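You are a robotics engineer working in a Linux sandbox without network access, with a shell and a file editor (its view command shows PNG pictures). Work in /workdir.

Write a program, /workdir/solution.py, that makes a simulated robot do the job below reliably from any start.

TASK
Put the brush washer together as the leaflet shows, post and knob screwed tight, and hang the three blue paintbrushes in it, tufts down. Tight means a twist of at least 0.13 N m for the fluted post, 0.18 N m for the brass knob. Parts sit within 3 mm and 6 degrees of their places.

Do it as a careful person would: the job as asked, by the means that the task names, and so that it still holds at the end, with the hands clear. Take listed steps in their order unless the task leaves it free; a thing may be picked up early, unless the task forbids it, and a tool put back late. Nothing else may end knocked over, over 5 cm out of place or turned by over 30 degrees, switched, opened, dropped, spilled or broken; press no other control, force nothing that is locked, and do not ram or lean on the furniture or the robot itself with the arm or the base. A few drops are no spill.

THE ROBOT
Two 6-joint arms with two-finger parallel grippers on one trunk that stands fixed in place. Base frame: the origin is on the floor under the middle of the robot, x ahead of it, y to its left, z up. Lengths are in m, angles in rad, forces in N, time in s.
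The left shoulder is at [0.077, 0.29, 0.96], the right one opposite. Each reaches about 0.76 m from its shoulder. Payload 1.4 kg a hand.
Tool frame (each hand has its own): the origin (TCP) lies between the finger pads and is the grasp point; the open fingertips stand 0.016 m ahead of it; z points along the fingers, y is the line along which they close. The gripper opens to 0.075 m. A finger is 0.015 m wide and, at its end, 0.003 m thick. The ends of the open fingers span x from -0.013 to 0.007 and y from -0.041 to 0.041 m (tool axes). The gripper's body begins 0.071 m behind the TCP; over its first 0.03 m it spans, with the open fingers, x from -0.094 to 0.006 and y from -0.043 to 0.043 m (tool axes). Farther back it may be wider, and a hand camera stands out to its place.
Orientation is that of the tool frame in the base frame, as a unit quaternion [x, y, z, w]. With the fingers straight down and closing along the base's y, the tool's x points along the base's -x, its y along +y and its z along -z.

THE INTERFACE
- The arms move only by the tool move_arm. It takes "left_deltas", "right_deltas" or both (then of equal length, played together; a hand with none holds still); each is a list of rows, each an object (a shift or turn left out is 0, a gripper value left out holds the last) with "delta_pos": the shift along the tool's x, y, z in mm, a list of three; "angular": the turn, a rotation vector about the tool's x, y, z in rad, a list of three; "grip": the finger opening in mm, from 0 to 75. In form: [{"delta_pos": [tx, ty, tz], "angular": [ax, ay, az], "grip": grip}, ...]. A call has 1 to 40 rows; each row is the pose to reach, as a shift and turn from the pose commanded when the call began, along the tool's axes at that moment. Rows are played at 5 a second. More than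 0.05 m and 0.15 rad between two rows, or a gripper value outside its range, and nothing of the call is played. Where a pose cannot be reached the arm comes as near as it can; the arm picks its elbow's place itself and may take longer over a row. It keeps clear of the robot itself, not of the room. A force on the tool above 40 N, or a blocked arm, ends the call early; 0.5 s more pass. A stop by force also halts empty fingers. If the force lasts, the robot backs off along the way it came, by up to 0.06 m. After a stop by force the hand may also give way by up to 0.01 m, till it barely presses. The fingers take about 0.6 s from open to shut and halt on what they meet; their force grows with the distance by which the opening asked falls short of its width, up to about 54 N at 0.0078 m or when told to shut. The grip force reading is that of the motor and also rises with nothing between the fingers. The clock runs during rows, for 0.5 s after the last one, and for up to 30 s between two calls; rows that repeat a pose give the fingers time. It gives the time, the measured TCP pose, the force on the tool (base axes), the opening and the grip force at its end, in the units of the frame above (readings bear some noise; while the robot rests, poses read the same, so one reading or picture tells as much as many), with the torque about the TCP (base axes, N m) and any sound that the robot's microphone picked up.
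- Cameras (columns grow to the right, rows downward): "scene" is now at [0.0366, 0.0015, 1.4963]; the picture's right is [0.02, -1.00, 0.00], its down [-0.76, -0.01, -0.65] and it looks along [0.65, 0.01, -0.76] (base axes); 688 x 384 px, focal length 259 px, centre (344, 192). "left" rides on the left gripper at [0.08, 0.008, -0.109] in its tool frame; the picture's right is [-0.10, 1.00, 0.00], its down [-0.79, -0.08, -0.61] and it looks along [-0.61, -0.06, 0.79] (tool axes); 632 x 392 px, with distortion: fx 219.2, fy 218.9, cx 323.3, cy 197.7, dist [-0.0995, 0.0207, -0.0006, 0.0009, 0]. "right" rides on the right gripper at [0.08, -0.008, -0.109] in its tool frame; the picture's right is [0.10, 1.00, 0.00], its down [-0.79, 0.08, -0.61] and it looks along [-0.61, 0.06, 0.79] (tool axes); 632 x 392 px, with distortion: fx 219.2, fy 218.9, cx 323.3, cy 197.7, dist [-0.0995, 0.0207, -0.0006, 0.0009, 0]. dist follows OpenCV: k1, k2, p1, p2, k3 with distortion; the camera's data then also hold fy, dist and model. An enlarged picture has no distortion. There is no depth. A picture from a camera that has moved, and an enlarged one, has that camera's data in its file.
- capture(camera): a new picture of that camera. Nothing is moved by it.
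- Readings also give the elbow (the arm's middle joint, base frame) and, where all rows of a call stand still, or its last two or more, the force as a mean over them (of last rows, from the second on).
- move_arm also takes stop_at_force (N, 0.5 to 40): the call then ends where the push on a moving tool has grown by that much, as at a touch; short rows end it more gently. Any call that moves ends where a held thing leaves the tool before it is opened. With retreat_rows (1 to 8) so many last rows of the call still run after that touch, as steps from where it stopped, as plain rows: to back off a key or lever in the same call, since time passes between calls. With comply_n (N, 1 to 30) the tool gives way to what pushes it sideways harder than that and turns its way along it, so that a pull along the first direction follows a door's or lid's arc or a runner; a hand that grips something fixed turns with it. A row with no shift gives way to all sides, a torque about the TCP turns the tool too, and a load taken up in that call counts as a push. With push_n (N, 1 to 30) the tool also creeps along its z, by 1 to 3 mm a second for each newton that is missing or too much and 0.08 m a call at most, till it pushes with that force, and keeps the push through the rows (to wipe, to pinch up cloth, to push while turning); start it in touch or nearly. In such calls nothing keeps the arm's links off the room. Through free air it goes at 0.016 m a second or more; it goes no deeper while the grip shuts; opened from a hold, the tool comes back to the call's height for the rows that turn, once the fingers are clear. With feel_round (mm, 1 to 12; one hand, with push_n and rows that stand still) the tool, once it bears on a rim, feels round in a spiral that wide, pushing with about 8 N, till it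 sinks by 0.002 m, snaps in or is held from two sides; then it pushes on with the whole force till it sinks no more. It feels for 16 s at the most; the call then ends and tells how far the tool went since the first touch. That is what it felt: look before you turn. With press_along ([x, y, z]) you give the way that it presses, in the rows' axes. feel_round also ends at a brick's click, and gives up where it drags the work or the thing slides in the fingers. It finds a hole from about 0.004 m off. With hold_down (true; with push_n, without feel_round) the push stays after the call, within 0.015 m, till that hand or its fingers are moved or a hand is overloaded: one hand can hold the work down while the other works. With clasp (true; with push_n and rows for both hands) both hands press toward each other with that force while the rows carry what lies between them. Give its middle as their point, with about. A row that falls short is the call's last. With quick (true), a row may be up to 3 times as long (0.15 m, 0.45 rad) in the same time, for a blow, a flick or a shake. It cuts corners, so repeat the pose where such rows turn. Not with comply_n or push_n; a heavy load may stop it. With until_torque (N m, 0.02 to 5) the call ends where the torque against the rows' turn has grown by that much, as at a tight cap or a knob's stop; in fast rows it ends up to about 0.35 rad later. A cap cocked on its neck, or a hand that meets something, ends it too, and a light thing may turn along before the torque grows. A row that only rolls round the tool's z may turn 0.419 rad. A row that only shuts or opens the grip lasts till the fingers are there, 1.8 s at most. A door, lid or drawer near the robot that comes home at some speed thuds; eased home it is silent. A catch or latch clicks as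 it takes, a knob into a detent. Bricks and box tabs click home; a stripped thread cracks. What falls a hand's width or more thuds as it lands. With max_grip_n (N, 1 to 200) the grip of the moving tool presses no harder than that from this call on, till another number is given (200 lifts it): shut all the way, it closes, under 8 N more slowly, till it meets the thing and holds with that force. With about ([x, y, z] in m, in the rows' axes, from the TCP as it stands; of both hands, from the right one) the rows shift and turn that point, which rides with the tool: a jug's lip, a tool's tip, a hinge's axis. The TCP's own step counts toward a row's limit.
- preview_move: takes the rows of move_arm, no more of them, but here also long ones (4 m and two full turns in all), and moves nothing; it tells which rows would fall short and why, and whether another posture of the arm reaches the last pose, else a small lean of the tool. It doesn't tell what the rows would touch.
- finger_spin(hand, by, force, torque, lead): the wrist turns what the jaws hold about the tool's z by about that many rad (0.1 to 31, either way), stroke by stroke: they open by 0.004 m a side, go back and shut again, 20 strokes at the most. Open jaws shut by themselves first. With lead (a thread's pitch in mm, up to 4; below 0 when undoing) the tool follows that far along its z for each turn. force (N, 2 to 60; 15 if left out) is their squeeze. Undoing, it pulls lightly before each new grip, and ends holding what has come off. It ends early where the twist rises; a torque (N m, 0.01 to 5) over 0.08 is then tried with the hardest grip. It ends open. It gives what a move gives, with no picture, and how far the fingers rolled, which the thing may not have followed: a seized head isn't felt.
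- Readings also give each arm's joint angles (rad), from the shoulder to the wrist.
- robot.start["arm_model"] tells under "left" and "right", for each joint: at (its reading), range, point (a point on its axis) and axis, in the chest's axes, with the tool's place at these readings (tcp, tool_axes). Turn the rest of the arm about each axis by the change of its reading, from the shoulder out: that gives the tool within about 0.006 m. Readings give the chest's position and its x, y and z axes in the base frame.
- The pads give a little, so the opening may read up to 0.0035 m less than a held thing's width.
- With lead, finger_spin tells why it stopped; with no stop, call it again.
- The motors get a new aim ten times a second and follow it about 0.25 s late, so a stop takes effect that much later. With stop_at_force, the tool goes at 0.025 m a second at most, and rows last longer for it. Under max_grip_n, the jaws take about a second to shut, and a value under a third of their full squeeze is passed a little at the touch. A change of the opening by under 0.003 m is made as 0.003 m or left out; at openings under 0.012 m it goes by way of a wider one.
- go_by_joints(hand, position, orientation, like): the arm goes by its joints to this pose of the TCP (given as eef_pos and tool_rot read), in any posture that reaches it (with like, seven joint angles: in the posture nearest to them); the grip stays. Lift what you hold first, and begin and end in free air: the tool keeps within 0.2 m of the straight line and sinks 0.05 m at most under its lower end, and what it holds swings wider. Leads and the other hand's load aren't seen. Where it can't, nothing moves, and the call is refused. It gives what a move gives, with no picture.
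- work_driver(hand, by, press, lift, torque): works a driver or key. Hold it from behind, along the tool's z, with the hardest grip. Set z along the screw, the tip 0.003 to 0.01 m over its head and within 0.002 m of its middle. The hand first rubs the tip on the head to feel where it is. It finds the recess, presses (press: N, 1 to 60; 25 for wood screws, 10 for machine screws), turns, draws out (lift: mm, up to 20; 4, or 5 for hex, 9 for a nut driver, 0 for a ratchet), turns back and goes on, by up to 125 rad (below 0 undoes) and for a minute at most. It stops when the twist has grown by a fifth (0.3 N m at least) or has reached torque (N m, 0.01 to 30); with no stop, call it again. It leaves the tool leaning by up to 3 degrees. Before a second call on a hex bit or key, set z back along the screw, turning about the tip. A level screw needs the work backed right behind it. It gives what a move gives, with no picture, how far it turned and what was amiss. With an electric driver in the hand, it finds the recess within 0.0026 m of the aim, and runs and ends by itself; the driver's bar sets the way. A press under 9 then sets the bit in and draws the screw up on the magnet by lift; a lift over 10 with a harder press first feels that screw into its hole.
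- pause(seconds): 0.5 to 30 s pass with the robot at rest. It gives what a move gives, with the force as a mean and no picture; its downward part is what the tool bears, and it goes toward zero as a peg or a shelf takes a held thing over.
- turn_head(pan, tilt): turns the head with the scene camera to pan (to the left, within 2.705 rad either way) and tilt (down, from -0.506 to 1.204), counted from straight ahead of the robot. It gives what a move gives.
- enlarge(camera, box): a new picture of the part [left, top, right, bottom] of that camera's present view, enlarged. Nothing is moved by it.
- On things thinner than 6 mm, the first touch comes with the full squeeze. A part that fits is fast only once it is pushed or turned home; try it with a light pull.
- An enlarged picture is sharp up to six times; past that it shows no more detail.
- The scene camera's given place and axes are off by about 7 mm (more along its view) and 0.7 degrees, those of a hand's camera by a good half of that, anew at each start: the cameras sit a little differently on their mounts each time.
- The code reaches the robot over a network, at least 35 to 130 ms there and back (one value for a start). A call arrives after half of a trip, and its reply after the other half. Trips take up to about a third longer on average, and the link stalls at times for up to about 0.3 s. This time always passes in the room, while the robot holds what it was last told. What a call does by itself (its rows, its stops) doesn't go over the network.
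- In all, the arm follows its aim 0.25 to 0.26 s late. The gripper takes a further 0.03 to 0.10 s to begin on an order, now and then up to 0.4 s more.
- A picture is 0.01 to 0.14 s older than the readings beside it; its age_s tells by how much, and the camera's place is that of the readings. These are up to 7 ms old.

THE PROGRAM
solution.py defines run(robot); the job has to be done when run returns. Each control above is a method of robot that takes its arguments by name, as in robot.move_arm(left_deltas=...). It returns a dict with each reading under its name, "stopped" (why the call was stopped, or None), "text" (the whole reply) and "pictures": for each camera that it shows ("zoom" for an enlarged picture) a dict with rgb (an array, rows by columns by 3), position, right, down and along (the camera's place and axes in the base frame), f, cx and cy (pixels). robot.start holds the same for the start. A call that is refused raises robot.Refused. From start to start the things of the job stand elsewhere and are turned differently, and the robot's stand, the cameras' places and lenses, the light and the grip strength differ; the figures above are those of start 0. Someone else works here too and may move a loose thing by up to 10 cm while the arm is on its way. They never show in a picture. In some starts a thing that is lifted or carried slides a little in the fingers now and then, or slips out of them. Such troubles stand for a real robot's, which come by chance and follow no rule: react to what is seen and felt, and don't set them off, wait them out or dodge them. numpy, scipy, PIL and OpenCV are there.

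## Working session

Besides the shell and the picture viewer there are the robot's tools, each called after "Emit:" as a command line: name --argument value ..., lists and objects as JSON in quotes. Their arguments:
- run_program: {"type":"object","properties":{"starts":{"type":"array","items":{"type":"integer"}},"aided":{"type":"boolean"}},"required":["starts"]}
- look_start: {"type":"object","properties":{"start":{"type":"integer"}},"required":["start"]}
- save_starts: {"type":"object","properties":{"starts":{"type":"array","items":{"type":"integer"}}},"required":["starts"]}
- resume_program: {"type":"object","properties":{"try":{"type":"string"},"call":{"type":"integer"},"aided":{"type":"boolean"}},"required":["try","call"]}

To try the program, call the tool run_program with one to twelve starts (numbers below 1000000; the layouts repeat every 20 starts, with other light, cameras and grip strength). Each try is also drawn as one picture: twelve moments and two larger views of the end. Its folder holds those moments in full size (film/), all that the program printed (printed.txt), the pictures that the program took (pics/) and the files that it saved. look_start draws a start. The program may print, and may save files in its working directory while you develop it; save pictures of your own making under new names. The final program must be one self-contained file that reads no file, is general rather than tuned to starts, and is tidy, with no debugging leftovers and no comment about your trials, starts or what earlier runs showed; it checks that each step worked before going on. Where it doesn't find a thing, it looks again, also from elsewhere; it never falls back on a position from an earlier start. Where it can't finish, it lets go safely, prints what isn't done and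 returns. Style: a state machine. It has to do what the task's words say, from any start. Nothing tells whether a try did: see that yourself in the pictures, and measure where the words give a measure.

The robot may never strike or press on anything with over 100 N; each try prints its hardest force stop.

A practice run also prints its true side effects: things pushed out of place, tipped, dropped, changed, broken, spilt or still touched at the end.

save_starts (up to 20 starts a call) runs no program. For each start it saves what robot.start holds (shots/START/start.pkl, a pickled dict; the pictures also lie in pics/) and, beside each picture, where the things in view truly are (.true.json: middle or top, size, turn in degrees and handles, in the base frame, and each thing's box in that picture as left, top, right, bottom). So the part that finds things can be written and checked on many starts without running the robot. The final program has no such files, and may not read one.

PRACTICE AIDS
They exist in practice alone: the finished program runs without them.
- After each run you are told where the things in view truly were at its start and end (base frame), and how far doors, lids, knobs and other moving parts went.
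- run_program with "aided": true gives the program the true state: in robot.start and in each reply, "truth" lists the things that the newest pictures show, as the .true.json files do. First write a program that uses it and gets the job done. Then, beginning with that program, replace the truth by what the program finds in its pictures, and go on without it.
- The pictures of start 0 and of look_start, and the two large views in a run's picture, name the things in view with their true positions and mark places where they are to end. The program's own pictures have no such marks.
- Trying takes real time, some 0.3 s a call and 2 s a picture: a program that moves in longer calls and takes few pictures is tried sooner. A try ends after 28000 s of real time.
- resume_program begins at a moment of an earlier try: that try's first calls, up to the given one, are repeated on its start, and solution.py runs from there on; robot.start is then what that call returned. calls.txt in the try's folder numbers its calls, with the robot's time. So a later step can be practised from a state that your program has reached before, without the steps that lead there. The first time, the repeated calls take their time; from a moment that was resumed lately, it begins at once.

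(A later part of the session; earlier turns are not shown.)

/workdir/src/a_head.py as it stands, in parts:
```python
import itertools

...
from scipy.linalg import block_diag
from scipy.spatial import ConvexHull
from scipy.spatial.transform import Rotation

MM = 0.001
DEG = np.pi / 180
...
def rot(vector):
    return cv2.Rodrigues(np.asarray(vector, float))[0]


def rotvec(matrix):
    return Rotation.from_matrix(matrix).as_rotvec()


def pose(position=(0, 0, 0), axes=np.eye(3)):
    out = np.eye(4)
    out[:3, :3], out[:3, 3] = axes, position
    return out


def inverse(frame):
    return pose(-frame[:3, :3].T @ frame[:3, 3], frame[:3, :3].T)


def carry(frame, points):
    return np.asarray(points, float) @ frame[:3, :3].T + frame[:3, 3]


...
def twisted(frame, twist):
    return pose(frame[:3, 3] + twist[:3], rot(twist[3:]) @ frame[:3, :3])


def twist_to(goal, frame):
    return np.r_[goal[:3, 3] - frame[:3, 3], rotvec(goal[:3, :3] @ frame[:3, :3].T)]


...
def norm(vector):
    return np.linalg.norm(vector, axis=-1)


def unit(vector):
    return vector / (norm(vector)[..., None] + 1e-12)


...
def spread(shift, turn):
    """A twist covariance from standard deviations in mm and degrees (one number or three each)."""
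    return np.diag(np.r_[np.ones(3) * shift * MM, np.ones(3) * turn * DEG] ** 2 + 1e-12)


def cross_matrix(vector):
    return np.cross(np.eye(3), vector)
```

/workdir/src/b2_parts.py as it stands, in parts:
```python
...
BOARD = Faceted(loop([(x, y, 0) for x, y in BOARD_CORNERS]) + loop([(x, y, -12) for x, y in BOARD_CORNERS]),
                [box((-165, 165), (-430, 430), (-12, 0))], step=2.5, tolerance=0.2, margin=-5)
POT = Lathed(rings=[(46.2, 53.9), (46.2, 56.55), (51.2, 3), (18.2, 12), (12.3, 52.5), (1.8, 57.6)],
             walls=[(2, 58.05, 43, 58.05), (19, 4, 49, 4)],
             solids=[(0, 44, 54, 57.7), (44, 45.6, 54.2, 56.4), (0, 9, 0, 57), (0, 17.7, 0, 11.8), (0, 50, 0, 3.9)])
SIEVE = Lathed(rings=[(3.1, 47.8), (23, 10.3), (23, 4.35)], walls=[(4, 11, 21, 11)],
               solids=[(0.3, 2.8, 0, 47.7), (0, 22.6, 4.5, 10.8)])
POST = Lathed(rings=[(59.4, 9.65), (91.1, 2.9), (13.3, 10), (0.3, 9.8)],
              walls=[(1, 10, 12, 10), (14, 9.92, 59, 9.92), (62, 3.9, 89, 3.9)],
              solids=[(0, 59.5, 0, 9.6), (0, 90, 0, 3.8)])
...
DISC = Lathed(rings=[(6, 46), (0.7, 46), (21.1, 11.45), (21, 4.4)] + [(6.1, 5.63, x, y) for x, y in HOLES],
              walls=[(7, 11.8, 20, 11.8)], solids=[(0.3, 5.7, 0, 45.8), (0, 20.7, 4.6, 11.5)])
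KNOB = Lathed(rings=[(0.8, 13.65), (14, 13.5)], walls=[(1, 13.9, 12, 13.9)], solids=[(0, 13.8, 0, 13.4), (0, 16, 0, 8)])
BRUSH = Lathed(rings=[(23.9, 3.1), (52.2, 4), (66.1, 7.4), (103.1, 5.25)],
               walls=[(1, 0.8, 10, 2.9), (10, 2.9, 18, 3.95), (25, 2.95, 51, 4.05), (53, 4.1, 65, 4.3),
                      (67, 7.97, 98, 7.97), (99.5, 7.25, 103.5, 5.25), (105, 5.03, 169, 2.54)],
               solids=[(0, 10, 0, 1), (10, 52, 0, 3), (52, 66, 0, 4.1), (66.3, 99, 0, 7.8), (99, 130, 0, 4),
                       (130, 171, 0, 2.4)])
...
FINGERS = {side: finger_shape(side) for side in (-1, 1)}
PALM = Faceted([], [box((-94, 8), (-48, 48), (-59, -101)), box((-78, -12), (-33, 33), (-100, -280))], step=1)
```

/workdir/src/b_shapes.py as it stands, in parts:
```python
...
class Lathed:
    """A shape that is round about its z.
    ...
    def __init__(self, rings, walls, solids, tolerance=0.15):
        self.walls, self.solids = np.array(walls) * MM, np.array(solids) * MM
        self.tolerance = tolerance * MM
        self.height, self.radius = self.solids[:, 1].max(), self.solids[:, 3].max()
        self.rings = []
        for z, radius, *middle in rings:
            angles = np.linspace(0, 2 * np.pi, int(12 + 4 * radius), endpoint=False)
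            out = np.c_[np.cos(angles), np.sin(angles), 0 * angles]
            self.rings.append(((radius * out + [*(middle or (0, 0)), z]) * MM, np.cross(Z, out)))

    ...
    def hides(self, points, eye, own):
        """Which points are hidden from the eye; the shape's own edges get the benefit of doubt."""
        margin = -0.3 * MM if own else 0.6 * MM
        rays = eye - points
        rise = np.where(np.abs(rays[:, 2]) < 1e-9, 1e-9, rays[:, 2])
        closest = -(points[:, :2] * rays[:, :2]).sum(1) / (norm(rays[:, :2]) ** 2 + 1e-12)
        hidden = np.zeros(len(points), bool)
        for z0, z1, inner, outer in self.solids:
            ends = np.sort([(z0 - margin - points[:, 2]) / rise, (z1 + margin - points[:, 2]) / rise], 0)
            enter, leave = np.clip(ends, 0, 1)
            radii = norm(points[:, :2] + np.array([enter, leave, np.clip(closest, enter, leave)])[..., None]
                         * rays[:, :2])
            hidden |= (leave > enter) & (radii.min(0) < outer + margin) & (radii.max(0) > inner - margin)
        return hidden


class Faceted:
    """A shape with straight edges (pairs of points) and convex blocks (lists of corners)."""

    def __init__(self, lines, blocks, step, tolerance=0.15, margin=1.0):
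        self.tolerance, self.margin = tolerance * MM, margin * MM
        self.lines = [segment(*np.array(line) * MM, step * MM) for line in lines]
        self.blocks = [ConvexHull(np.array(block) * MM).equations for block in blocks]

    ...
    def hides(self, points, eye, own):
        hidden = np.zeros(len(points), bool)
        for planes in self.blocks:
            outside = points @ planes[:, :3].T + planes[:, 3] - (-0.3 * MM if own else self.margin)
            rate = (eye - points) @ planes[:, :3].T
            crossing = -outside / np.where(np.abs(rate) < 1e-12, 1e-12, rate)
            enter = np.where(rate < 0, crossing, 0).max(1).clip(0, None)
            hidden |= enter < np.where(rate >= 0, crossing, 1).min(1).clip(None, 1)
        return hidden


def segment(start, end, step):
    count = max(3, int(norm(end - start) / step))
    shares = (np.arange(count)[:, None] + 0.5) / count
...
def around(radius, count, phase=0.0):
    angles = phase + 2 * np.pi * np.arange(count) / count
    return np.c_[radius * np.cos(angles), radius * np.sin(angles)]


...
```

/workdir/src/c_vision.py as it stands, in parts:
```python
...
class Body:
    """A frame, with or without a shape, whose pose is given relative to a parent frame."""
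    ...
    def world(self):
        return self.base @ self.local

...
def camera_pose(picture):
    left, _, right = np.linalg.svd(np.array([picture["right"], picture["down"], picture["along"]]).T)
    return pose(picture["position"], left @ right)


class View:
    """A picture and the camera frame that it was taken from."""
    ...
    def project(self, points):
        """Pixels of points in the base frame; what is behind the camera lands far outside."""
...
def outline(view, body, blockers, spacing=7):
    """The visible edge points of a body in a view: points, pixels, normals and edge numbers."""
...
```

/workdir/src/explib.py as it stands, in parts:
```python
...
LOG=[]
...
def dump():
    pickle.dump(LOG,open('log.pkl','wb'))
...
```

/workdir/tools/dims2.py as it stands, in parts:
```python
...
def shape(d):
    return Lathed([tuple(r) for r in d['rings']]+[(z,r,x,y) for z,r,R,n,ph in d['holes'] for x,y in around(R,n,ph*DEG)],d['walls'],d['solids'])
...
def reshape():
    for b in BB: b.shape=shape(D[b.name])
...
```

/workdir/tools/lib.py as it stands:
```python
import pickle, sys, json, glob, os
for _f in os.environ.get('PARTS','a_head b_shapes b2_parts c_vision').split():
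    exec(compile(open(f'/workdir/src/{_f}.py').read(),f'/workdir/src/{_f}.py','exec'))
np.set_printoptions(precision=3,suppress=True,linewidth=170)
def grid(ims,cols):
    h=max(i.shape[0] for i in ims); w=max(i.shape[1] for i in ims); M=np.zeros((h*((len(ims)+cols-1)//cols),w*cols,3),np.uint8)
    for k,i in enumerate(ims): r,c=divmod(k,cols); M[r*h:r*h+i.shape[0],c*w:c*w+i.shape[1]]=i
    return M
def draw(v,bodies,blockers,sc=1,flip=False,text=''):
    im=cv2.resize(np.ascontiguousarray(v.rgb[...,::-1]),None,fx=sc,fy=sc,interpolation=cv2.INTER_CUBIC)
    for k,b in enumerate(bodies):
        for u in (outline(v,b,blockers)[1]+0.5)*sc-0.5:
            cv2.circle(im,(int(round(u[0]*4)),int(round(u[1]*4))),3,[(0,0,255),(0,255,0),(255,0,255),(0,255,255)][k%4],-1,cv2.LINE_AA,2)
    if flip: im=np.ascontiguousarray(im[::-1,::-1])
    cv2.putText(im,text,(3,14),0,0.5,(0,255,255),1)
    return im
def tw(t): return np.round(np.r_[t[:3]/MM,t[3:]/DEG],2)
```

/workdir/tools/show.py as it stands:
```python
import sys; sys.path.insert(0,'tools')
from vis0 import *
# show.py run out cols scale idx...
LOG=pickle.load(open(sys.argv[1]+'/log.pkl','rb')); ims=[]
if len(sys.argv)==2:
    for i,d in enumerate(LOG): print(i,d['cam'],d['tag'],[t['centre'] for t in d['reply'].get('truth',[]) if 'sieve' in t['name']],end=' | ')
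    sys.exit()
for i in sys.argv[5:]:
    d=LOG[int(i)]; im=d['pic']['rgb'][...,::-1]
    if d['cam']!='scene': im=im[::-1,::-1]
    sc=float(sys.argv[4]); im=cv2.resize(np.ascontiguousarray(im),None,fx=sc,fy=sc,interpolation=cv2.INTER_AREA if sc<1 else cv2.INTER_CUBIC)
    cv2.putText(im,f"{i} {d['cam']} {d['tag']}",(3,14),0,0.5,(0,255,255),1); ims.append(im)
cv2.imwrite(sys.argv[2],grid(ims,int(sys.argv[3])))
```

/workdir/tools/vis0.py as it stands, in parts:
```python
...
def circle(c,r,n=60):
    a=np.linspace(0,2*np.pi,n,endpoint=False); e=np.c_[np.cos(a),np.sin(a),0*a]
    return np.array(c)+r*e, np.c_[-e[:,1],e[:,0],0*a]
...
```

```bash
cd /workdir && python3 - <<'EOF'
s=open('src/a_head.py').read()
s=s.replace("from scipy.spatial import ConvexHull\n","from scipy.spatial import ConvexHull\nfrom scipy.spatial.distance import cdist\n")
s=s[:s.index('def cross_matrix')]+'''def hinge(axis, angles, point=np.zeros(3)):
    """Poses that turn space about a line, one for each angle."""
    cross = np.cross(np.eye(3), axis)
    angles = np.asarray(angles, float)[..., None, None]
    out = np.tile(np.eye(4), angles.shape)
    out[..., :3, :3] += np.sin(angles) * cross + (1 - np.cos(angles)) * (cross @ cross)
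    out[..., :3, 3] = point - out[..., :3, :3] @ point
    return out


def angle_about(axis, start, end):
    along = (start @ axis) * (end @ axis)
    return np.arctan2(np.cross(start, end) @ axis, (start * end).sum(-1) - along)


def carry_each(frames, points):
    return points @ np.swapaxes(frames[..., :3, :3], -1, -2) + frames[..., None, :3, 3]


'''
open('src/a_head.py','w').write(s)
s=open('src/b_shapes.py').read()
s=s.replace('''            hidden |= (leave > enter) & (radii.min(0) < outer + margin) & (radii.max(0) > inner - margin)
        return hidden
''','''            hidden |= (leave > enter) & (radii.min(0) < outer + margin) & (radii.max(0) > inner - margin)
        return hidden

    def distance(self, points):
        radius, z = norm(points[..., :2])[..., None], points[..., 2:]
        z0, z1, inner, outer = self.solids.T
        aside = np.maximum(radius - outer, np.where(inner > 0, inner - radius, -1))
        along = np.maximum(z0 - z, z - z1)
        return (np.hypot(aside.clip(0), along.clip(0)) + np.maximum(aside, along).clip(None, 0)).min(-1)
''')
s=s.replace('''        self.rings = []
''','''        self.skin = np.array([(x, y, z) for z0, z1, _, outer in self.solids
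                              for z in np.linspace(z0, z1, 2 + int((z1 - z0) / 0.015))
                              for x, y in around(outer, 4 + int(outer / 0.003))])
        self.rings = []
''')
s=s.replace('''            hidden |= enter < np.where(rate >= 0, crossing, 1).min(1).clip(None, 1)
        return hidden
''','''            hidden |= enter < np.where(rate >= 0, crossing, 1).min(1).clip(None, 1)
        return hidden

    def distance(self, points):
        return np.min([(points @ planes[:, :3].T + planes[:, 3]).max(-1) for planes in self.blocks], 0)
''')
s=s.replace("ConvexHull(np.array(block) * MM).equations for","np.unique(ConvexHull(np.array(block) * MM).equations.round(6), axis=0) for")
open('src/b_shapes.py','w').write(s)
EOF
cat > src/d_arm.py <<'EOF'
# ---------------------------------------------------------------------------------------------
# An arm: its kinematics, what is learned about their errors, and its moves
# ---------------------------------------------------------------------------------------------

class Chain:
    """The nominal kinematics of the six joints; joints and poses may come in whole arrays."""

    def __init__(self, model, chest):
        real = norm(np.array(model["axis"])) > 0.5
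        self.zero, self.limits = np.array(model["at"])[real], np.array(model["range"])[real].T
        self.points = carry(chest, model["point"])[real]
        self.axes = unit(np.array(model["axis"])[real] @ chest[:3, :3].T)
        self.tool = chest @ pose(model["tcp"], rot(rotvec(np.array(model["tool_axes"]).T)))
        self.wrist = self.points[5] + self.axes[5] * ((self.points[4] - self.points[5]) @ self.axes[5])
        self.upper, self.fore = np.diff(self.points[1:4], axis=0)
        self.bend = angle_about(self.axes[1], self.upper, self.fore)
        self.limits[0, 2] = self.zero[2] - self.bend + LEAST_BEND

    def links(self, joints):
        """How each link has moved from the posture of the model."""
        turns = np.moveaxis(joints - self.zero, -1, 0)
        return list(itertools.accumulate(map(hinge, self.axes, turns, self.points), np.matmul))

    def forward(self, joints):
        return self.links(joints)[-1] @ self.tool

    def solve(self, goals):
        """The joints for tool poses; they lie beyond their limits where a pose is out of reach."""
        swing_axis, pitch_axis, _, _, yaw_axis, roll_axis = self.axes
        foot, wrist = self.points[0], np.r_[self.wrist, 1]
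        motion = goals @ inverse(self.tool)
        swing = angle_about(swing_axis, self.wrist - foot, (motion @ wrist)[..., :3] - foot)
        motion = hinge(swing_axis, -swing, foot) @ motion
        pitch = angle_about(pitch_axis, roll_axis, motion[..., :3, :3] @ roll_axis)
        reach = (motion @ wrist + hinge(pitch_axis, pitch) @ np.r_[self.points[3] - self.wrist, 0])[..., :3]
        reach -= self.points[1]
        motion = hinge(pitch_axis, -pitch) @ motion
        yaw = angle_about(yaw_axis, roll_axis, motion[..., :3, :3] @ roll_axis)
        roll = angle_about(roll_axis, yaw_axis, (hinge(yaw_axis, -yaw) @ motion)[..., :3, :3] @ yaw_axis)
        upper, fore = norm(self.upper), norm(self.fore)
        elbow = np.arccos(((norm(reach) ** 2 - upper ** 2 - fore ** 2) / (2 * upper * fore)).clip(-1, 1)) - self.bend
        shoulder = angle_about(pitch_axis, self.upper + hinge(pitch_axis, elbow)[..., :3, :3] @ self.fore, reach)
        return self.zero + np.stack([swing, shoulder, elbow, pitch - shoulder - elbow, yaw, roll], -1)

    def room(self, joints):
        """How far the joints are from the nearest of their limits."""
        return np.minimum(joints - self.limits[0], self.limits[1] - joints).min(-1)

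    def loads(self, joints):
        """A rough figure for the torque that the arm's weight puts on each joint."""
        links = np.stack(self.links(joints), -3)
        points = (links[..., :3, :3] @ self.points[..., None])[..., 0] + links[..., :3, 3]
        axes = (links[..., :3, :3] @ self.axes[..., None])[..., 0]
        weights = np.triu(np.tile([0, 6, 11, 9, 3.5, 7], (6, 1)))
        levers = weights @ points - weights.sum(1)[:, None] * points
        return (axes * np.cross(Z, levers)).sum(-1)


class Arm:
    """One arm. `tool` is the best guess of where the tool truly is, `reading` where the motors say.

    The two differ by `errors`, which a Kalman filter learns from the hand's pictures: joint offsets,
    sag under weight, a twist of the base, a lasting twist of the tool and one that fades with travel.
    """

    FADING = spread(1.0, 0.2)
    PRIOR = block_diag(np.diag(np.array([1, 1, 1, 3, 3, 3]) * DEG) ** 2,
                       np.diag(np.array([0.1, 0.1, 0.15, 0.7, 0.7, 0.1]) * DEG) ** 2,
                       spread(9, 0.7), spread(2, 0.5), FADING)

    def __init__(self, robot, side):
        start = robot.start
        self.robot, self.side, self.outward = robot, side, 1 if side == "left" else -1
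        self.chain = Chain(start["arm_model"][side], pose(start["chest position"], np.array(start["chest axes"]).T))
        self.errors, self.doubt = np.zeros(30), self.PRIOR.copy()
        self.tool = Body(np.eye(4), PALM)
        self.fingers = [Body(np.eye(4), FINGERS[sign], self.tool) for sign in (-1, 1)]
        self.read(start)
        self.command, self.learned_at = self.reading, self.joints
        self.camera = Body(inverse(self.reading) @ camera_pose(start["pictures"][side]), parent=self.tool, name=side)
        self.parked = self.chain.solve(pose([0.2, 0.55 * self.outward, 1.0]) @ hinge(Z, 0.7 * self.outward) @ DOWN)

    def read(self, reply):
        position, turn, self.force, self.moment, self.opening = (
            np.array(reply[f"{self.side}_{name}"])
            for name in ("eef_pos", "tool_rot", "contact_force", "moment", "opening"))
        self.reading = pose(position, Rotation.from_quat(turn).as_matrix())
        self.joints = self.chain.solve(self.reading)
        self.tool.local = self.true_pose(self.joints)
        for sign, finger in zip((-1, 1), self.fingers):
            finger.local = pose(sign * self.opening / 2 * Y)

    def _terms(self, errors):
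        offsets, sag, base, lasting, fading = errors.reshape(5, 6)
        return offsets, sag, twisted(MIDDLE, base) @ inverse(MIDDLE), twisted(np.eye(4), lasting + fading)

    def true_pose(self, joints, change=0.0):
        offsets, sag, base, tool = self._terms(self.errors + change)
        return base @ self.chain.forward(joints + offsets + sag * self.chain.loads(joints)) @ tool

    def joints_for(self, goals):
        offsets, sag, base, tool = self._terms(self.errors)
        joints = self.chain.solve(inverse(base) @ goals @ inverse(tool)) - offsets
        return joints - sag * self.chain.loads(joints - sag * self.chain.loads(joints))

    def _sensitivity(self):
        here = self.true_pose(self.joints)
        return np.array([twist_to(self.true_pose(self.joints, step), here) for step in 1e-5 * np.eye(30)]).T / 1e-5

    def forecast(self):
        """Brings the filter up to the present posture and returns the covariance of the tool's pose."""
        keep = np.r_[np.ones(24), np.full(6, np.exp(-norm(self.joints - self.learned_at) / 0.4))]
        self.errors, self.doubt = keep * self.errors, np.outer(keep, keep) * self.doubt
        self.doubt[24:, 24:] += (1.15 - keep[-1] ** 2) * self.FADING
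        self.learned_at, self.tool.local = self.joints, self.true_pose(self.joints)
        slopes = self._sensitivity()
        return slopes @ self.doubt @ slopes.T

    def learn(self, covariance):
        """Takes over the pose to which a fit has moved the tool, with the covariance that it left."""
        slopes = self._sensitivity()
        before = slopes @ self.doubt @ slopes.T
        gain = self.doubt @ slopes.T @ np.linalg.inv(before)
        for _ in range(3):
            self.errors += gain @ twist_to(self.tool.local, self.true_pose(self.joints))
        self.doubt -= gain @ (before - covariance) @ gain.T

    def balls(self, joints, opening):
        """Centres and radii of balls that cover the hand and the arm, for one or many postures."""
        fingers = [FINGER_BALLS * [1, sign, 1, 1] + [0, sign * opening / 2, 0, 0] for sign in (-1, 1)]
        hand = np.vstack([*fingers, HAND_BALLS * [1, self.outward, 1, 1]])
        links, points = self.chain.links(joints), self.chain.points
        limbs = [carry_each(links[k], np.linspace(points[k + 1], points[k], count, endpoint=False))
                 for k, count in ((1, 4), (2, 6), (3, 1))]
        centres = np.concatenate([carry_each(self.true_pose(joints), hand[:, :3]), *limbs], -2)
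        return centres, np.r_[hand[:, 3], np.full(11, 0.048)]

    def play(self, commands, opening=None, **options):
        """Sends poses in the motors' terms as rows; returns why the call was stopped, if it was."""
        grip = {} if opening is None else {"grip": float(opening / MM)}
        for first in range(0, len(commands), 40):
            batch = commands[first:first + 40]
            rows = [{"delta_pos": (step[:3, 3] / MM).tolist(), "angular": rotvec(step[:3, :3]).tolist(), **grip}
                    for step in inverse(self.command) @ batch]
            reply = self.robot.move_arm(**{f"{self.side}_deltas": rows}, **options)
            self.read(reply)
            if reply["stopped"]:
                passed = np.concatenate([between(a, b, 10) for a, b in zip([self.command, *batch], batch)])
                self.command = min(passed, key=lambda frame: norm(twist_to(frame, self.reading) * LEVER))
                return reply["stopped"]
            self.command = batch[-1]
        return None

    def follow(self, route, pace=1.0):
        """Goes through a list of postures, gathering and losing speed gently."""
        postures = np.concatenate([np.linspace(a, b, 30) for a, b in zip([self.joints, *route], route)])
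        poses = self.chain.forward(postures)
        steps = np.array([twist_to(b, a) for a, b in zip(poses, poses[1:])])
        rows = np.r_[0, np.cumsum(np.maximum(norm(steps[:, :3]) / 0.026, norm(steps[:, 3:]) / 0.085))] / pace
        times = rows[-1] * np.sin(np.linspace(0, np.pi / 2, int(rows[-1]) + 4)[1:]) ** 2
        return self.play(self.chain.forward(np.array([np.interp(times, rows, joint) for joint in postures.T]).T))

    def aim(self, goal):
        """The command that would put the tool truly at a pose, were there no friction."""
        return self.chain.forward(self.joints_for(goal))

    def glide(self, goal, step=6 * MM, **options):
        """Goes straight to a true pose."""
        end = self.aim(goal)
        count = int(norm(twist_to(end, self.command) * LEVER) / step) + 1
        return self.play([*between(self.command, end, count), end], **options)

    def settle(self, goal, tolerance, point=np.zeros(3), tries=6):
        """Nudges the tool until it has a true pose, judged at a point given in its own frame."""
        for _ in range(tries):
            miss = twist_to(goal @ pose(point), self.tool.world @ pose(point))
            if norm(miss * [1, 1, 0.6, 0.04, 0.04, 0.02]) < tolerance:
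                return
            end = twisted(self.command @ pose(point), 0.8 * miss.clip(-0.01, 0.01)) @ pose(-point)
            self.play([*between(self.command, end, 2), end])

    def grip(self, opening, force=200):
        self.play([self.command] * 2, opening, max_grip_n=force)


def between(start, end, count):
    twist = twist_to(end, start)
    return [twisted(start, twist * (k + 1) / count) for k in range(count)]


EOF
cat >> src/b2_parts.py <<'EOF'
FINGER_BALLS = MM * np.array([(x, thick / 2, z, max(thick / 2, 2.5))
                              for z, back, thick in ((13.3, -8, 3), (8, -13, 4), (2, -17, 5), (-5, -22, 6.5),
                                                     (-13, -28, 8), (-23, -37, 13), (-35, -49, 19), (-54, -94, 29))
                              for x in np.linspace(back + thick / 2, 7 - thick / 2, 4 + int(z < 5))])
HAND_BALLS = MM * np.array([(x, y, -80, 27) for x in (-74, -43, -12) for y in (-26, 0, 26)]
                           + [(-45, 0, z, 40) for z in (-125, -165)]
                           + [(10, 0, -130, 18), (35, 3, -132, 18), (60, 6, -130, 18), (86, 8, -117, 27)])
DOWN = pose(axes=np.diag([-1, 1, -1]))
MIDDLE = pose([0.4, 0, 0.8])
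LEVER = np.array([1, 1, 1, 0.1, 0.1, 0.1])
LEAST_BEND = 0.2


EOF
cat > tools/t1.py <<'EOF'
import os; os.environ['PARTS']='a_head b_shapes b2_parts c_vision d_arm'
exec(open('tools/lib.py').read())
import time
class R: pass
r=R(); ims=[]
for n in (0,9):
    r.start=pickle.load(open(f'shots/{n}/start.pkl','rb'))
    p=r.start['pictures']['scene']; v=View(p,Body(camera_pose(p))); im=cv2.resize(np.ascontiguousarray(p['rgb'][...,::-1]),None,fx=2,fy=2)
    for side in ('left','right'):
        a=Arm(r,side); print(a.joints,a.chain.zero,a.parked,a.chain.loads(a.joints))
        q=a.joints+np.random.default_rng(0).uniform(-.7,.7,(2000,6)); t=time.time(); T=a.chain.forward(q); q2=a.chain.solve(T); print(time.time()-t,np.abs(q-q2).max(0),np.abs(a.chain.forward(q2)-T).max())
        a.errors=np.random.default_rng(1).normal(size=30)*np.sqrt(np.diag(a.PRIOR)); T=a.true_pose(q); print(np.median(np.abs(a.true_pose(a.joints_for(T))-T)[:,:3,3].max(1))); a.errors*=0
        t=time.time(); print(tw(np.sqrt(np.diag(a.forecast()))),time.time()-t)
EOF
python3 tools/t1.py; python3 tools/show.py runs/003_start7 | sed 's/\[\[[^|]*//g'
```

```text
[0.542 0.284 1.554 1.317 1.577 0.544] [0.543 0.283 1.556 1.315 1.578 0.545] [-1.013  0.217  1.505  1.42   1.571 -0.313] [ 0.     7.296  5.041  0.125 -0.001  0.   ]
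0.005828380584716797 [0. 0. 0. 0. 0. 0.] 3.947816337745991e-05
1.719269536674256e-05
[16.11 14.88 12.45  3.26  3.47  3.28] 0.015285491943359375
[-0.627  0.091  1.787  1.265  1.582 -0.627] [-0.626  0.091  1.787  1.265  1.584 -0.625] [-1.013  0.217  1.505  1.42   1.571 -0.313] [ 0.     5.775  5.043  0.137 -0.003  0.   ]
0.004655599594116211 [3.142 0.228 0.043 1.049 0.691 3.142] 2.6906962061867823e-05
1.2192878705907795e-05
[16.84 15.   13.2   3.28  3.42  3.28] 0.015280485153198242
[0.443 0.109 1.605 1.447 1.568 0.441] [0.443 0.11  1.605 1.447 1.569 0.441] [-1.014  0.216  1.506  1.419  1.571 -0.314] [0.    5.892 5.014 0.117 0.001 0.   ]
0.004642486572265625 [3.154 0.371 0.088 3.38  1.307 3.144] 4.239353382740063e-05
1.9105420517306904e-05
[16.21 14.49 11.93  3.21  3.49  3.28] 0.015813589096069336
[-0.416  0.097  1.699  1.336  1.584 -0.412] [-0.416  0.098  1.697  1.337  1.584 -0.412] [-1.014  0.217  1.506  1.419  1.571 -0.314] [ 0.     5.849  5.067  0.148 -0.004  0.   ]
0.00481724739074707 [3.143 0.313 0.067 3.52  1.343 3.142] 6.234321335894799e-05
1.6038879623758717e-05
[17.05 14.42 12.86  3.2   3.5   3.28] 0.015085220336914062
0 scene over | 1 scene washer pot | 2 scene washer sieve | 3 scene brush holder disc | 4 scene fluted post | 5 scene brass knob | 6 scene blue paintbrush | 7 left cal | 8 left cal | 9 left cal | 10 left cal | 11 left cal | 12 left cal | 13 left cal | 14 left cal | 15 left cal | 16 left cal | 17 left cal | 18 left cal | 19 left cal | 20 left cal | 21 left cal | 22 left fing75 | 23 left fingz75 | 24 left fing50 | 25 left fingz50 | 26 left fing30 | 27 left fingz30 | 28 left fing20 | 29 left fingz20 | 30 left fing10 | 31 left fingz10 | 32 left fing0 | 33 left fingz0 | 34 right side | 35 right grip | 36 right grip | 37 right pot | 38 right side | 39 right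 grip | 40 right grip | 
```

```bash
cd /workdir && cat > tools/t2.py <<'EOF'
import os; os.environ['PARTS']='a_head b_shapes b2_parts c_vision d_arm'
exec(open('tools/lib.py').read())
class R: pass
r=R(); r.start=pickle.load(open('shots/7/start.pkl','rb')); LOG=pickle.load(open('runs/003_start7/log.pkl','rb')); ims=[]
a=Arm(r,'left')
for i in (34,35,38,39):
    d=LOG[i]; v=View(d['pic'],Body(camera_pose(d['pic']))); l=d['left']
    q=a.chain.solve(pose(l['p'],l['R'])); a.tool.local=a.true_pose(q)
    for s,f in zip((-1,1),a.fingers): f.local=pose(s*l['open']/2*Y)
    B=[Body(pose([.34,.105,.742]),BOARD),Body(pose([.37,.105,.742]),POT)]
    Fit([v],B,{v.camera:spread(10,3)},B,rounds=(1,.6,.3,.1,0))
    c,rad=a.balls(q,l['open']); im=np.ascontiguousarray((255*(v.rgb[...,::-1]/255)**.7).astype(np.uint8))
    for p,rr in zip(c,rad):
        u=v.project(p); k=norm(v.project(p+rr*v.camera.world[:3,0])-u)
        if u[0]>-1e3 and k<300: cv2.circle(im,(int(u[0]),int(u[1])),int(k),(0,255,0),1,cv2.LINE_AA)
    ims.append(np.ascontiguousarray(im[::-1,::-1]))
cv2.imwrite('v/a.png',grid(ims,2))
EOF
python3 tools/t2.py
```

```text
(no output)
```

View /workdir/v/a.png

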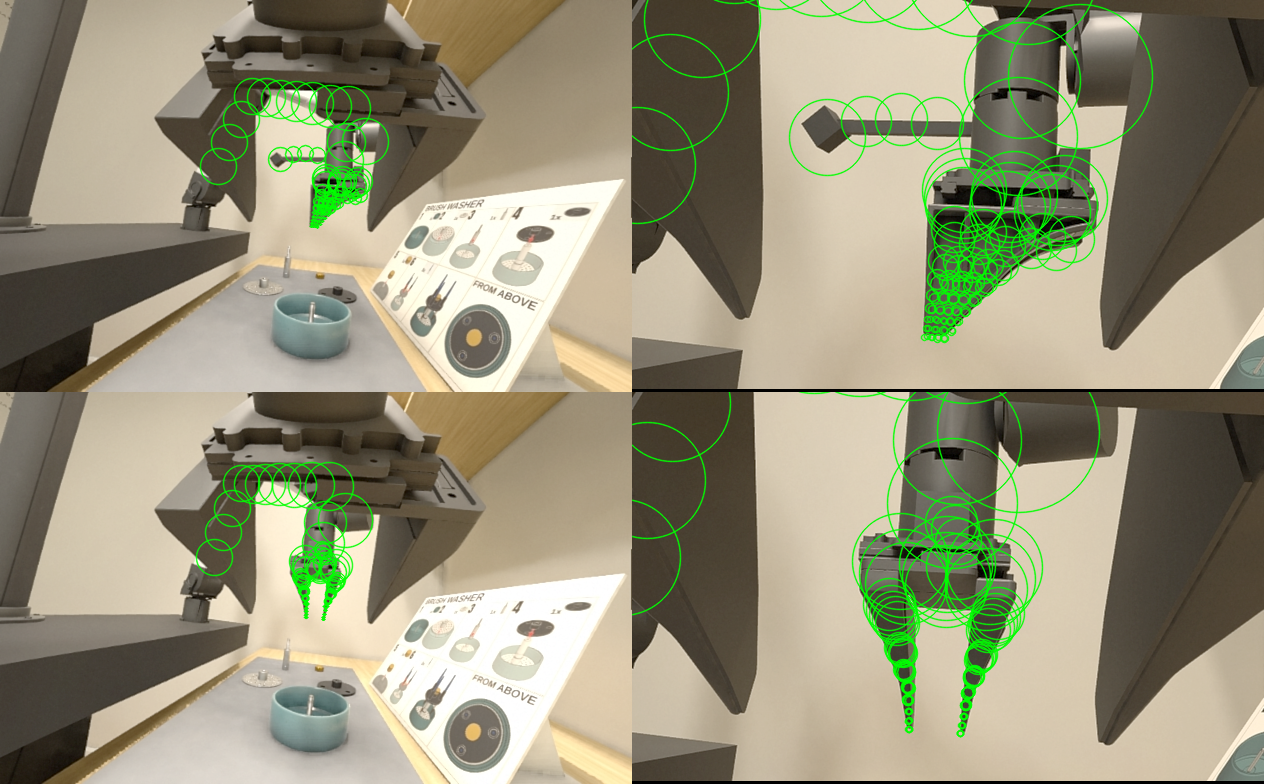

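```bash
cd /workdir && tail -5 runs/005_start4/calls.txt; grep -c capture runs/005_start4/calls.txt; grep -c preview runs/005_start4/calls.txt; wc -l runs/005_start4/calls.txt; python3 -V
sed -i 's/+ \[(-45, 0, z, 40) for z in (-125, -165)\]/+ [(-45, 0, -125, 40), (-45, 0, -165, 44), (-82, 0, -108, 22)]/' src/b2_parts.py
cat >> src/b2_parts.py <<'EOF'
TRUNK = Faceted([], [box((-200, 162), (-445, 445), (770, 862)), box((-60, 60), (-60, 60), (860, 1500))], step=1)
LEAFLET_ZONE = Faceted([], [box((178, 500), (-380, 380), [-12]) + box((355, 500), (-380, 380), [260])], step=1)
TABLE = Faceted([], [box((-900, 900), (-900, 900), (-300, -12))], step=1)
REST = Lathed(rings=[], walls=[], solids=[(0, 15, 0, 8)])

Kind = collections.namedtuple("Kind", "name shape waist width squeeze entry seat torque")
KINDS = [Kind("sieve", SIEVE, 3 * MM, 22 * MM, 30, 51 * MM, 18 * MM, None),
         Kind("post", POST, 35 * MM, 20 * MM, 30, 51 * MM, 41 * MM, 0.13),
         Kind("disc", DISC, 6 * MM, 23.5 * MM, 30, 132 * MM, 101 * MM, None),
         Kind("knob", KNOB, 0.5 * MM, 28 * MM, 30, 132 * MM, 122 * MM, 0.18),
         *[Kind("brush", BRUSH, 77 * MM, 16 * MM, 20, 107 * MM, 41 * MM, None)] * 3]


EOF
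sed -i 's/^import itertools/import collections\nimport itertools/' src/a_head.py
cat > src/e_bench.py <<'EOF'
# ---------------------------------------------------------------------------------------------
# The bench: what is known about the things, and the looks that keep it up to date
# ---------------------------------------------------------------------------------------------

class Trouble(Exception):
    """A step has not gone as it should."""


class Part(Body):
    def __init__(self, kind):
        super().__init__(np.eye(4), kind.shape, name=kind.name)
        self.kind = kind


class Bench:
    def __init__(self, robot):
        self.robot = robot
        self.arms = [Arm(robot, side) for side in ("left", "right")]
        self.board, self.pot = Body(np.eye(4), BOARD, name="board"), Body(np.eye(4), POT, name="pot")
        self.parts = [Part(kind) for kind in KINDS]
        self.trunk = Body(np.eye(4), TRUNK)
        self.table = Body(np.eye(4), TABLE, self.board)
        self.fixtures = [self.trunk, self.table, Body(np.eye(4), LEAFLET_ZONE, self.board)]
        self.known = []
        self.head = None

    def other(self, arm):
        return self.arms[arm is self.arms[0]]

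    @property
    def blockers(self):
        return [*self.known, self.trunk, *(body for arm in self.arms for body in (arm.tool, *arm.fingers))]

    def capture(self, camera):
        return View(self.robot.capture(camera=camera.name)["pictures"][camera.name], camera)

    def enlarge(self, view, points):
        """A close view of some points, from the camera of a wide view."""
        pixels = view.project(points).clip(0, view.size)
        half = np.clip(0.55 * np.ptp(pixels, axis=0) + 6, view.size / 12, view.size / 2)
        middle = np.clip((pixels.min(0) + pixels.max(0)) / 2, half, view.size - half)
        corners = [int(round(value)) for value in (*(middle - half), *(middle + half))]
        return View(self.robot.enlarge(camera=view.camera.name, box=corners)["pictures"]["zoom"], view.camera)

    def calibrate_camera(self, arm):
        """Finds how the hand's camera sits on its mount from the outlines of the fingers."""
        wide = self.capture(arm.camera)
        Fit([wide], arm.fingers, {arm.camera: spread(5, 0.3)}, arm.fingers)
        points = np.vstack([outline(wide, finger, [])[0] for finger in arm.fingers])
        Fit([wide, self.enlarge(wide, points)], arm.fingers, {arm.camera: spread(2, 0.3)}, arm.fingers)

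    def fit(self, views, loose):
        """Fits the hands that took the views, and the loose things, to the views."""
        arms = [arm for arm in self.arms if any(view.camera is arm.camera for view in views)]
        fingers = [finger for arm in arms for finger in arm.fingers if len(arms) > 1]
        bodies = [body for body in self.known if body.parent is None or body in loose]
        fit = Fit(views, bodies + fingers, {**{arm.tool: arm.forecast() for arm in arms}, **loose}, self.blockers)
        for arm in arms:
            if sum(fit.seen[body] * (fit.support[body] - 0.4) for body in bodies) > 5:
                arm.learn(fit.covariance[arm.tool])
            arm.tool.local = arm.true_pose(arm.joints)
        return fit

    def glance(self, arm):
        """Takes a wide view from a hand and learns from it where that hand is."""
        wide = self.capture(arm.camera)
        self.fit([wide], {})
        return wide

    def look(self, arms, focus, loose):
        """Measures loose things in wide and close views from some hands."""
        wides = [self.glance(arm) for arm in arms]
        return self.fit(wides + [self.enlarge(wide, focus) for wide in wides], loose)


EOF
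cat > src/f_plan.py <<'EOF'
# ---------------------------------------------------------------------------------------------
# Planning: routes, grasps and places to look from
# ---------------------------------------------------------------------------------------------

SPINS = hinge(Z, np.arange(36) * 10 * DEG)
PAD = 8 * MM * Z


def hold_pose(kind, lean):
    """The tool's pose in the frame of a part that it holds by the waist, leaning from its axis."""
    height = kind.waist + (2.5 + 8 * abs(np.cos(lean)) + 7.3 * abs(np.sin(lean))) * MM
    return pose(height * Z) @ hinge(Y, -lean) @ DOWN @ pose(-PAD)


class Planner:
    def __init__(self, bench):
        self.bench = bench
        self.random = np.random.default_rng(0)

    def clearance(self, arm, joints, opening, ignore=(), only=None):
        """The least distance of an arm, and of what it holds, from everything else."""
        centres, radii = arm.balls(joints, opening)
        bodies = [body for body in self.bench.known + self.bench.fixtures if body not in ignore]
        for held in (body for body in bodies if body.parent is arm.tool):
            centres = np.concatenate([centres, carry_each(arm.true_pose(joints) @ held.local, held.shape.skin)], -2)
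            radii = np.r_[radii, np.zeros(len(held.shape.skin))]
        gaps = [body.shape.distance(carry(inverse(body.world), centres))
                for body in only or bodies if body.parent is not arm.tool]
        if not only:
            other = self.bench.other(arm)
            others, sizes = other.balls(other.joints, other.opening)
            big = sizes > 6 * MM
            tip = np.vstack([others[big], other.tool.position]), np.r_[sizes[big], other.opening / 2 + 0.015]
            gaps.append((cdist(centres.reshape(-1, 3), tip[0]) - tip[1] - 0.01).min(1).reshape(centres.shape[:-1]))
        return (np.min(gaps, 0) - radii).min(-1)

    def ease(self, arm, goals, opening, close=(), ignore=()):
        """How easy each pose is for the arm: 1 is comfortable, 0 or less impossible.

        The hand may come right up to the bodies in `close`, and should keep well off the others.
        """
        joints = arm.joints_for(goals)
        ease = np.minimum((arm.chain.room(joints) - 0.04) / 0.25, 1)
        fits = ease > 0
        if fits.any():
            gap = self.clearance(arm, joints[fits], opening, [*close, *ignore]) / (15 * MM)
            if close:
                gap = np.minimum(gap, self.clearance(arm, joints[fits], opening, ignore, close) / MM)
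            ease[fits] = np.minimum(ease[fits], gap)
        return ease * (1 - 0.02 * norm(joints[..., 4:] - [np.pi / 2, 0]))

    def route(self, arm, goal):
        """Postures through which the arm gets to a goal posture without touching anything."""
        ends = np.array([arm.joints, goal])
        poses = arm.true_pose(ends)
        gaps = self.clearance(arm, ends, arm.opening) - 2 * MM
        low, high = arm.chain.limits + [[0.05], [-0.05]]

        def lifted(rise):
            lifts = [pose((poses[:, 2, 3].max() + rise - end[2, 3]) * Z) for end in poses]
            return list(arm.joints_for(lifts @ poses).clip(low, high))

        def detour():
            first, last = lifted(self.random.uniform(0, 0.1))
            via = (first + last) / 2 + self.random.normal([0, -0.3, 0, 0, 0, 0], 0.4)
            return [first, via.clip(low, high), last][self.random.integers(2):3 - self.random.integers(2)]

        ways = itertools.chain([[]], map(lifted, (0, 0.03, 0.06, 0.1, 0.15)), (detour() for _ in range(150)))
        for way in ways:
            path = np.concatenate([np.linspace(a, b, 2 + int(norm(b - a) / 0.03))
                                   for a, b in zip([arm.joints, *way], [*way, goal])])
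            away = norm(arm.true_pose(path)[:, None, :3, 3] - poses[:, :3, 3])
            if (self.clearance(arm, path, arm.opening) > (gaps + 0.15 * away).min(1).clip(None, 12 * MM)).all():
                return [*way, goal]
        raise Trouble(f"the {arm.side} arm has no clear way")

    def grasp(self, arm, part, seat):
        """The easiest way to take a part and set it at a pose: ease, pose to take it, pose to set it."""
        bench, kind = self.bench, part.kind
        opening = kind.width + 16 * MM
        leans = np.arange(-110, 111, 5) * DEG
        holds = SPINS[:, None] @ np.array([hold_pose(kind, lean) for lean in leans])
        takes, sets = part.world @ holds, seat @ holds
        placed = Body(seat, part.shape)
        stack = [body for body in bench.known if norm((body.position - bench.pot.position)[:2]) < 0.01]
        rise = pose((kind.entry - kind.seat + 12 * MM) * Z)
        taking = np.minimum(self.ease(arm, takes, opening, [part, bench.board, bench.table]),
                            self.ease(arm, pose(35 * MM * Z) @ takes, opening, [part]))
        taking[np.abs(takes[..., 2, 1]) > 0.09] = -1
        setting = np.minimum(self.ease(arm, sets, kind.width + 10 * MM, [placed, *stack, bench.board], [part]),
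                             self.ease(arm, rise @ sets, kind.width, ignore=[part]))
        if kind.torque:
            setting = np.min([np.roll(setting, shift, 0) for shift in range(-2, 3)], 0)
        ease = np.minimum(taking.max(0), setting.max(0)) * (1 - 0.3 * np.abs(leans - 20 * DEG))
        best = ease.argmax()
        return ease[best], takes[taking[:, best].argmax(), best], sets[setting[:, best].argmax(), best]

    def lookout(self, arm, spot, rival):
        """A posture from which a hand's camera sees a spot across the view of a rival camera."""
        eyes = []
        for far, rise, aside in itertools.product((0.24, 0.3, 0.36), (0.2, 0.4, 0.6), (-0.6, -0.3, 0, 0.3, 0.6)):
            eye = pose([-far * np.cos(rise), 0, far * np.sin(rise)]) @ hinge(Z, aside) @ hinge(Y, rise - 0.25)
            eyes.append(pose(spot) @ SPINS @ eye @ pose(axes=np.array([Y, Z, X]).T))
        eyes = np.concatenate(eyes)
        goals = eyes @ inverse(arm.camera.local)
        offsets = eyes[:, :3, 3] - spot
        across = np.abs(np.sin(angle_about(Z, rival - spot, offsets)))
        merit = self.ease(arm, goals, arm.opening) * (0.1 + across) * (1.2 - norm(offsets) - 1.5 * offsets[:, 2])
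        return arm.joints_for(goals[merit.argmax()]) if merit.max() > 0 else arm.parked


EOF
cat > src/z_dev.py <<'EOF'


# ---- development harness ----
import pickle, os, sys, time, traceback, io
np.set_printoptions(precision=2, suppress=True, linewidth=200)
DEV = dict(calls=0, log=[], truth={}, views=[], out=None, t=0.0)
def dbg(*a):
    DEV['out'].write(f"[{DEV['calls']} {DEV['t']:.0f}s] " + ' '.join(str(round(x, 3)) if isinstance(x, float) else str(x) for x in a) + '\n'); DEV['out'].flush()
def tw(t): return np.round(np.r_[t[:3] / MM, t[3:] / DEG], 1)
class Spy:
    def __init__(s, robot): s.robot = robot; s.start = robot.start; s.Refused = robot.Refused; s.note('start', {}, robot.start)
    def note(s, name, kw, r):
        DEV['t'] = r.get('time', DEV['t'])
        if r.get('truth'): DEV['truth'] = r['truth']
        r = dict(r); r['pictures'] = {k: {a: b for a, b in p.items() if a != 'rgb'} for k, p in r.get('pictures', {}).items()}
        DEV['log'].append((name, kw, r))
    def __getattr__(s, name):
        def call(**kw):
            DEV['calls'] += 1
            try: r = getattr(s.robot, name)(**kw)
            except s.Refused as e:
                dbg('REFUSED', name, e); DEV['log'].append((name, kw, str(e))); raise
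            s.note(name, kw, r)
            if r.get('stopped'): dbg('STOP', r['stopped'])
            extra = {k: v for k, v in r.items() if not k.startswith(('left_', 'right_', 'chest', 'head')) and k not in ('stopped', 'text', 'time', 'pictures', 'truth', 'taken')}
            if extra and name != 'preview_move': dbg('EXTRA', name, extra)
            return r
        return call
_fit = Fit.__init__
def _fit_spy(s, views, bodies, loose, blockers, *a, **k):
    before = {f: f.local for f in loose}; t = time.time()
    _fit(s, views, bodies, loose, blockers, *a, **k); t = time.time() - t
    if OPT.get('fits', 1): dbg('   fit', [v.number for v in views], ' '.join(f"{f.name or 'tool'}{tw(twist_to(f.local, before[f]))}" for f in loose), ' '.join(f"{b.name[:3]}:{s.support[b]:.2f}/{s.seen[b]}" for b in bodies if s.seen[b]), f'{t:.1f}s')
    for v in views: v.state = (v.camera.world, [(b.shape, b.world, b in bodies) for b in dict.fromkeys([*bodies, *blockers])])
Fit.__init__ = _fit_spy
_view = View.__init__
class Stub: pass
def _view_spy(s, picture, camera):
    _view(s, picture, camera); s.number = DEV['calls']; s.stub = Stub(); s.stub.__dict__.update(number=s.number, pic={k: v for k, v in picture.items() if k != 'rgb'}, state=(camera.world, []))
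    DEV['views'].append(s.stub)
View.__init__ = _view_spy
View.state = property(lambda s: s.stub.state, lambda s, v: setattr(s.stub, 'state', v))
def _named():
    d = {k: v for k, v in globals().items() if isinstance(v, (Lathed, Faceted)) or (isinstance(v, type) and v.__module__ == Body.__module__)}
    d.update({f'F{k}': v for k, v in FINGERS.items()}); d.update({f'K{k.name}': k for k in KINDS}); return d
def save(obj, path):
    ids = {id(v): k for k, v in _named().items()}
    class P(pickle.Pickler):
        def persistent_id(s, o): return 'robot' if isinstance(o, Spy) else 'none' if isinstance(o, View) else ids.get(id(o))
    with open(path, 'wb') as f: P(f).dump(obj)
def load(path, robot=None):
    d = _named(); d['robot'] = robot; d['none'] = None
    class U(pickle.Unpickler):
        def persistent_load(s, k): return d[k]
    return U(open(path, 'rb')).load()
def _wrap(name):
    f = getattr(Job, name)
    def g(s):
        dbg('STATE', name, s.part.name if s.part else ''); save(s, f"st/{DEV['calls']:04d}_{name}.pkl")
        if OPT.get('until') == (name, s.part.name if s.part else ''): raise SystemExit
        try: return f(s)
        except Trouble as e: dbg('TROUBLE', name, e); raise
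    g.__name__ = name; setattr(Job, name, g)
for _n in STATES: _wrap(_n)
_run = run
def run(robot):
    os.makedirs('st', exist_ok=True); DEV['out'] = open('dbg.txt', 'w'); spy = Spy(robot)
    try:
        if OPT.get('resume'):
            job = load(OPT['resume'], spy)
            for arm in job.bench.arms:
                if arm.side + '_eef_pos' in robot.start: arm.read(robot.start)
            if OPT.get('script'): OPT['script'](job)
            else: job.run(getattr(job, OPT['resume'].split('/')[-1][5:-4]))
        else: _run(spy)
    except SystemExit: pass
    except Exception: dbg(traceback.format_exc()); print(traceback.format_exc()[-1200:])
    finally:
        pickle.dump(DEV['log'], open('log.pkl', 'wb')); save(DEV['views'], 'views.pkl')
EOF
```

```text
190 201.8 s move_arm
191 203.1 s move_arm
192 203.2 s capture
193 204.2 s move_arm
194 206.0 s move_arm
5
30
194 runs/005_start4/calls.txt
Python 3.13.15
```

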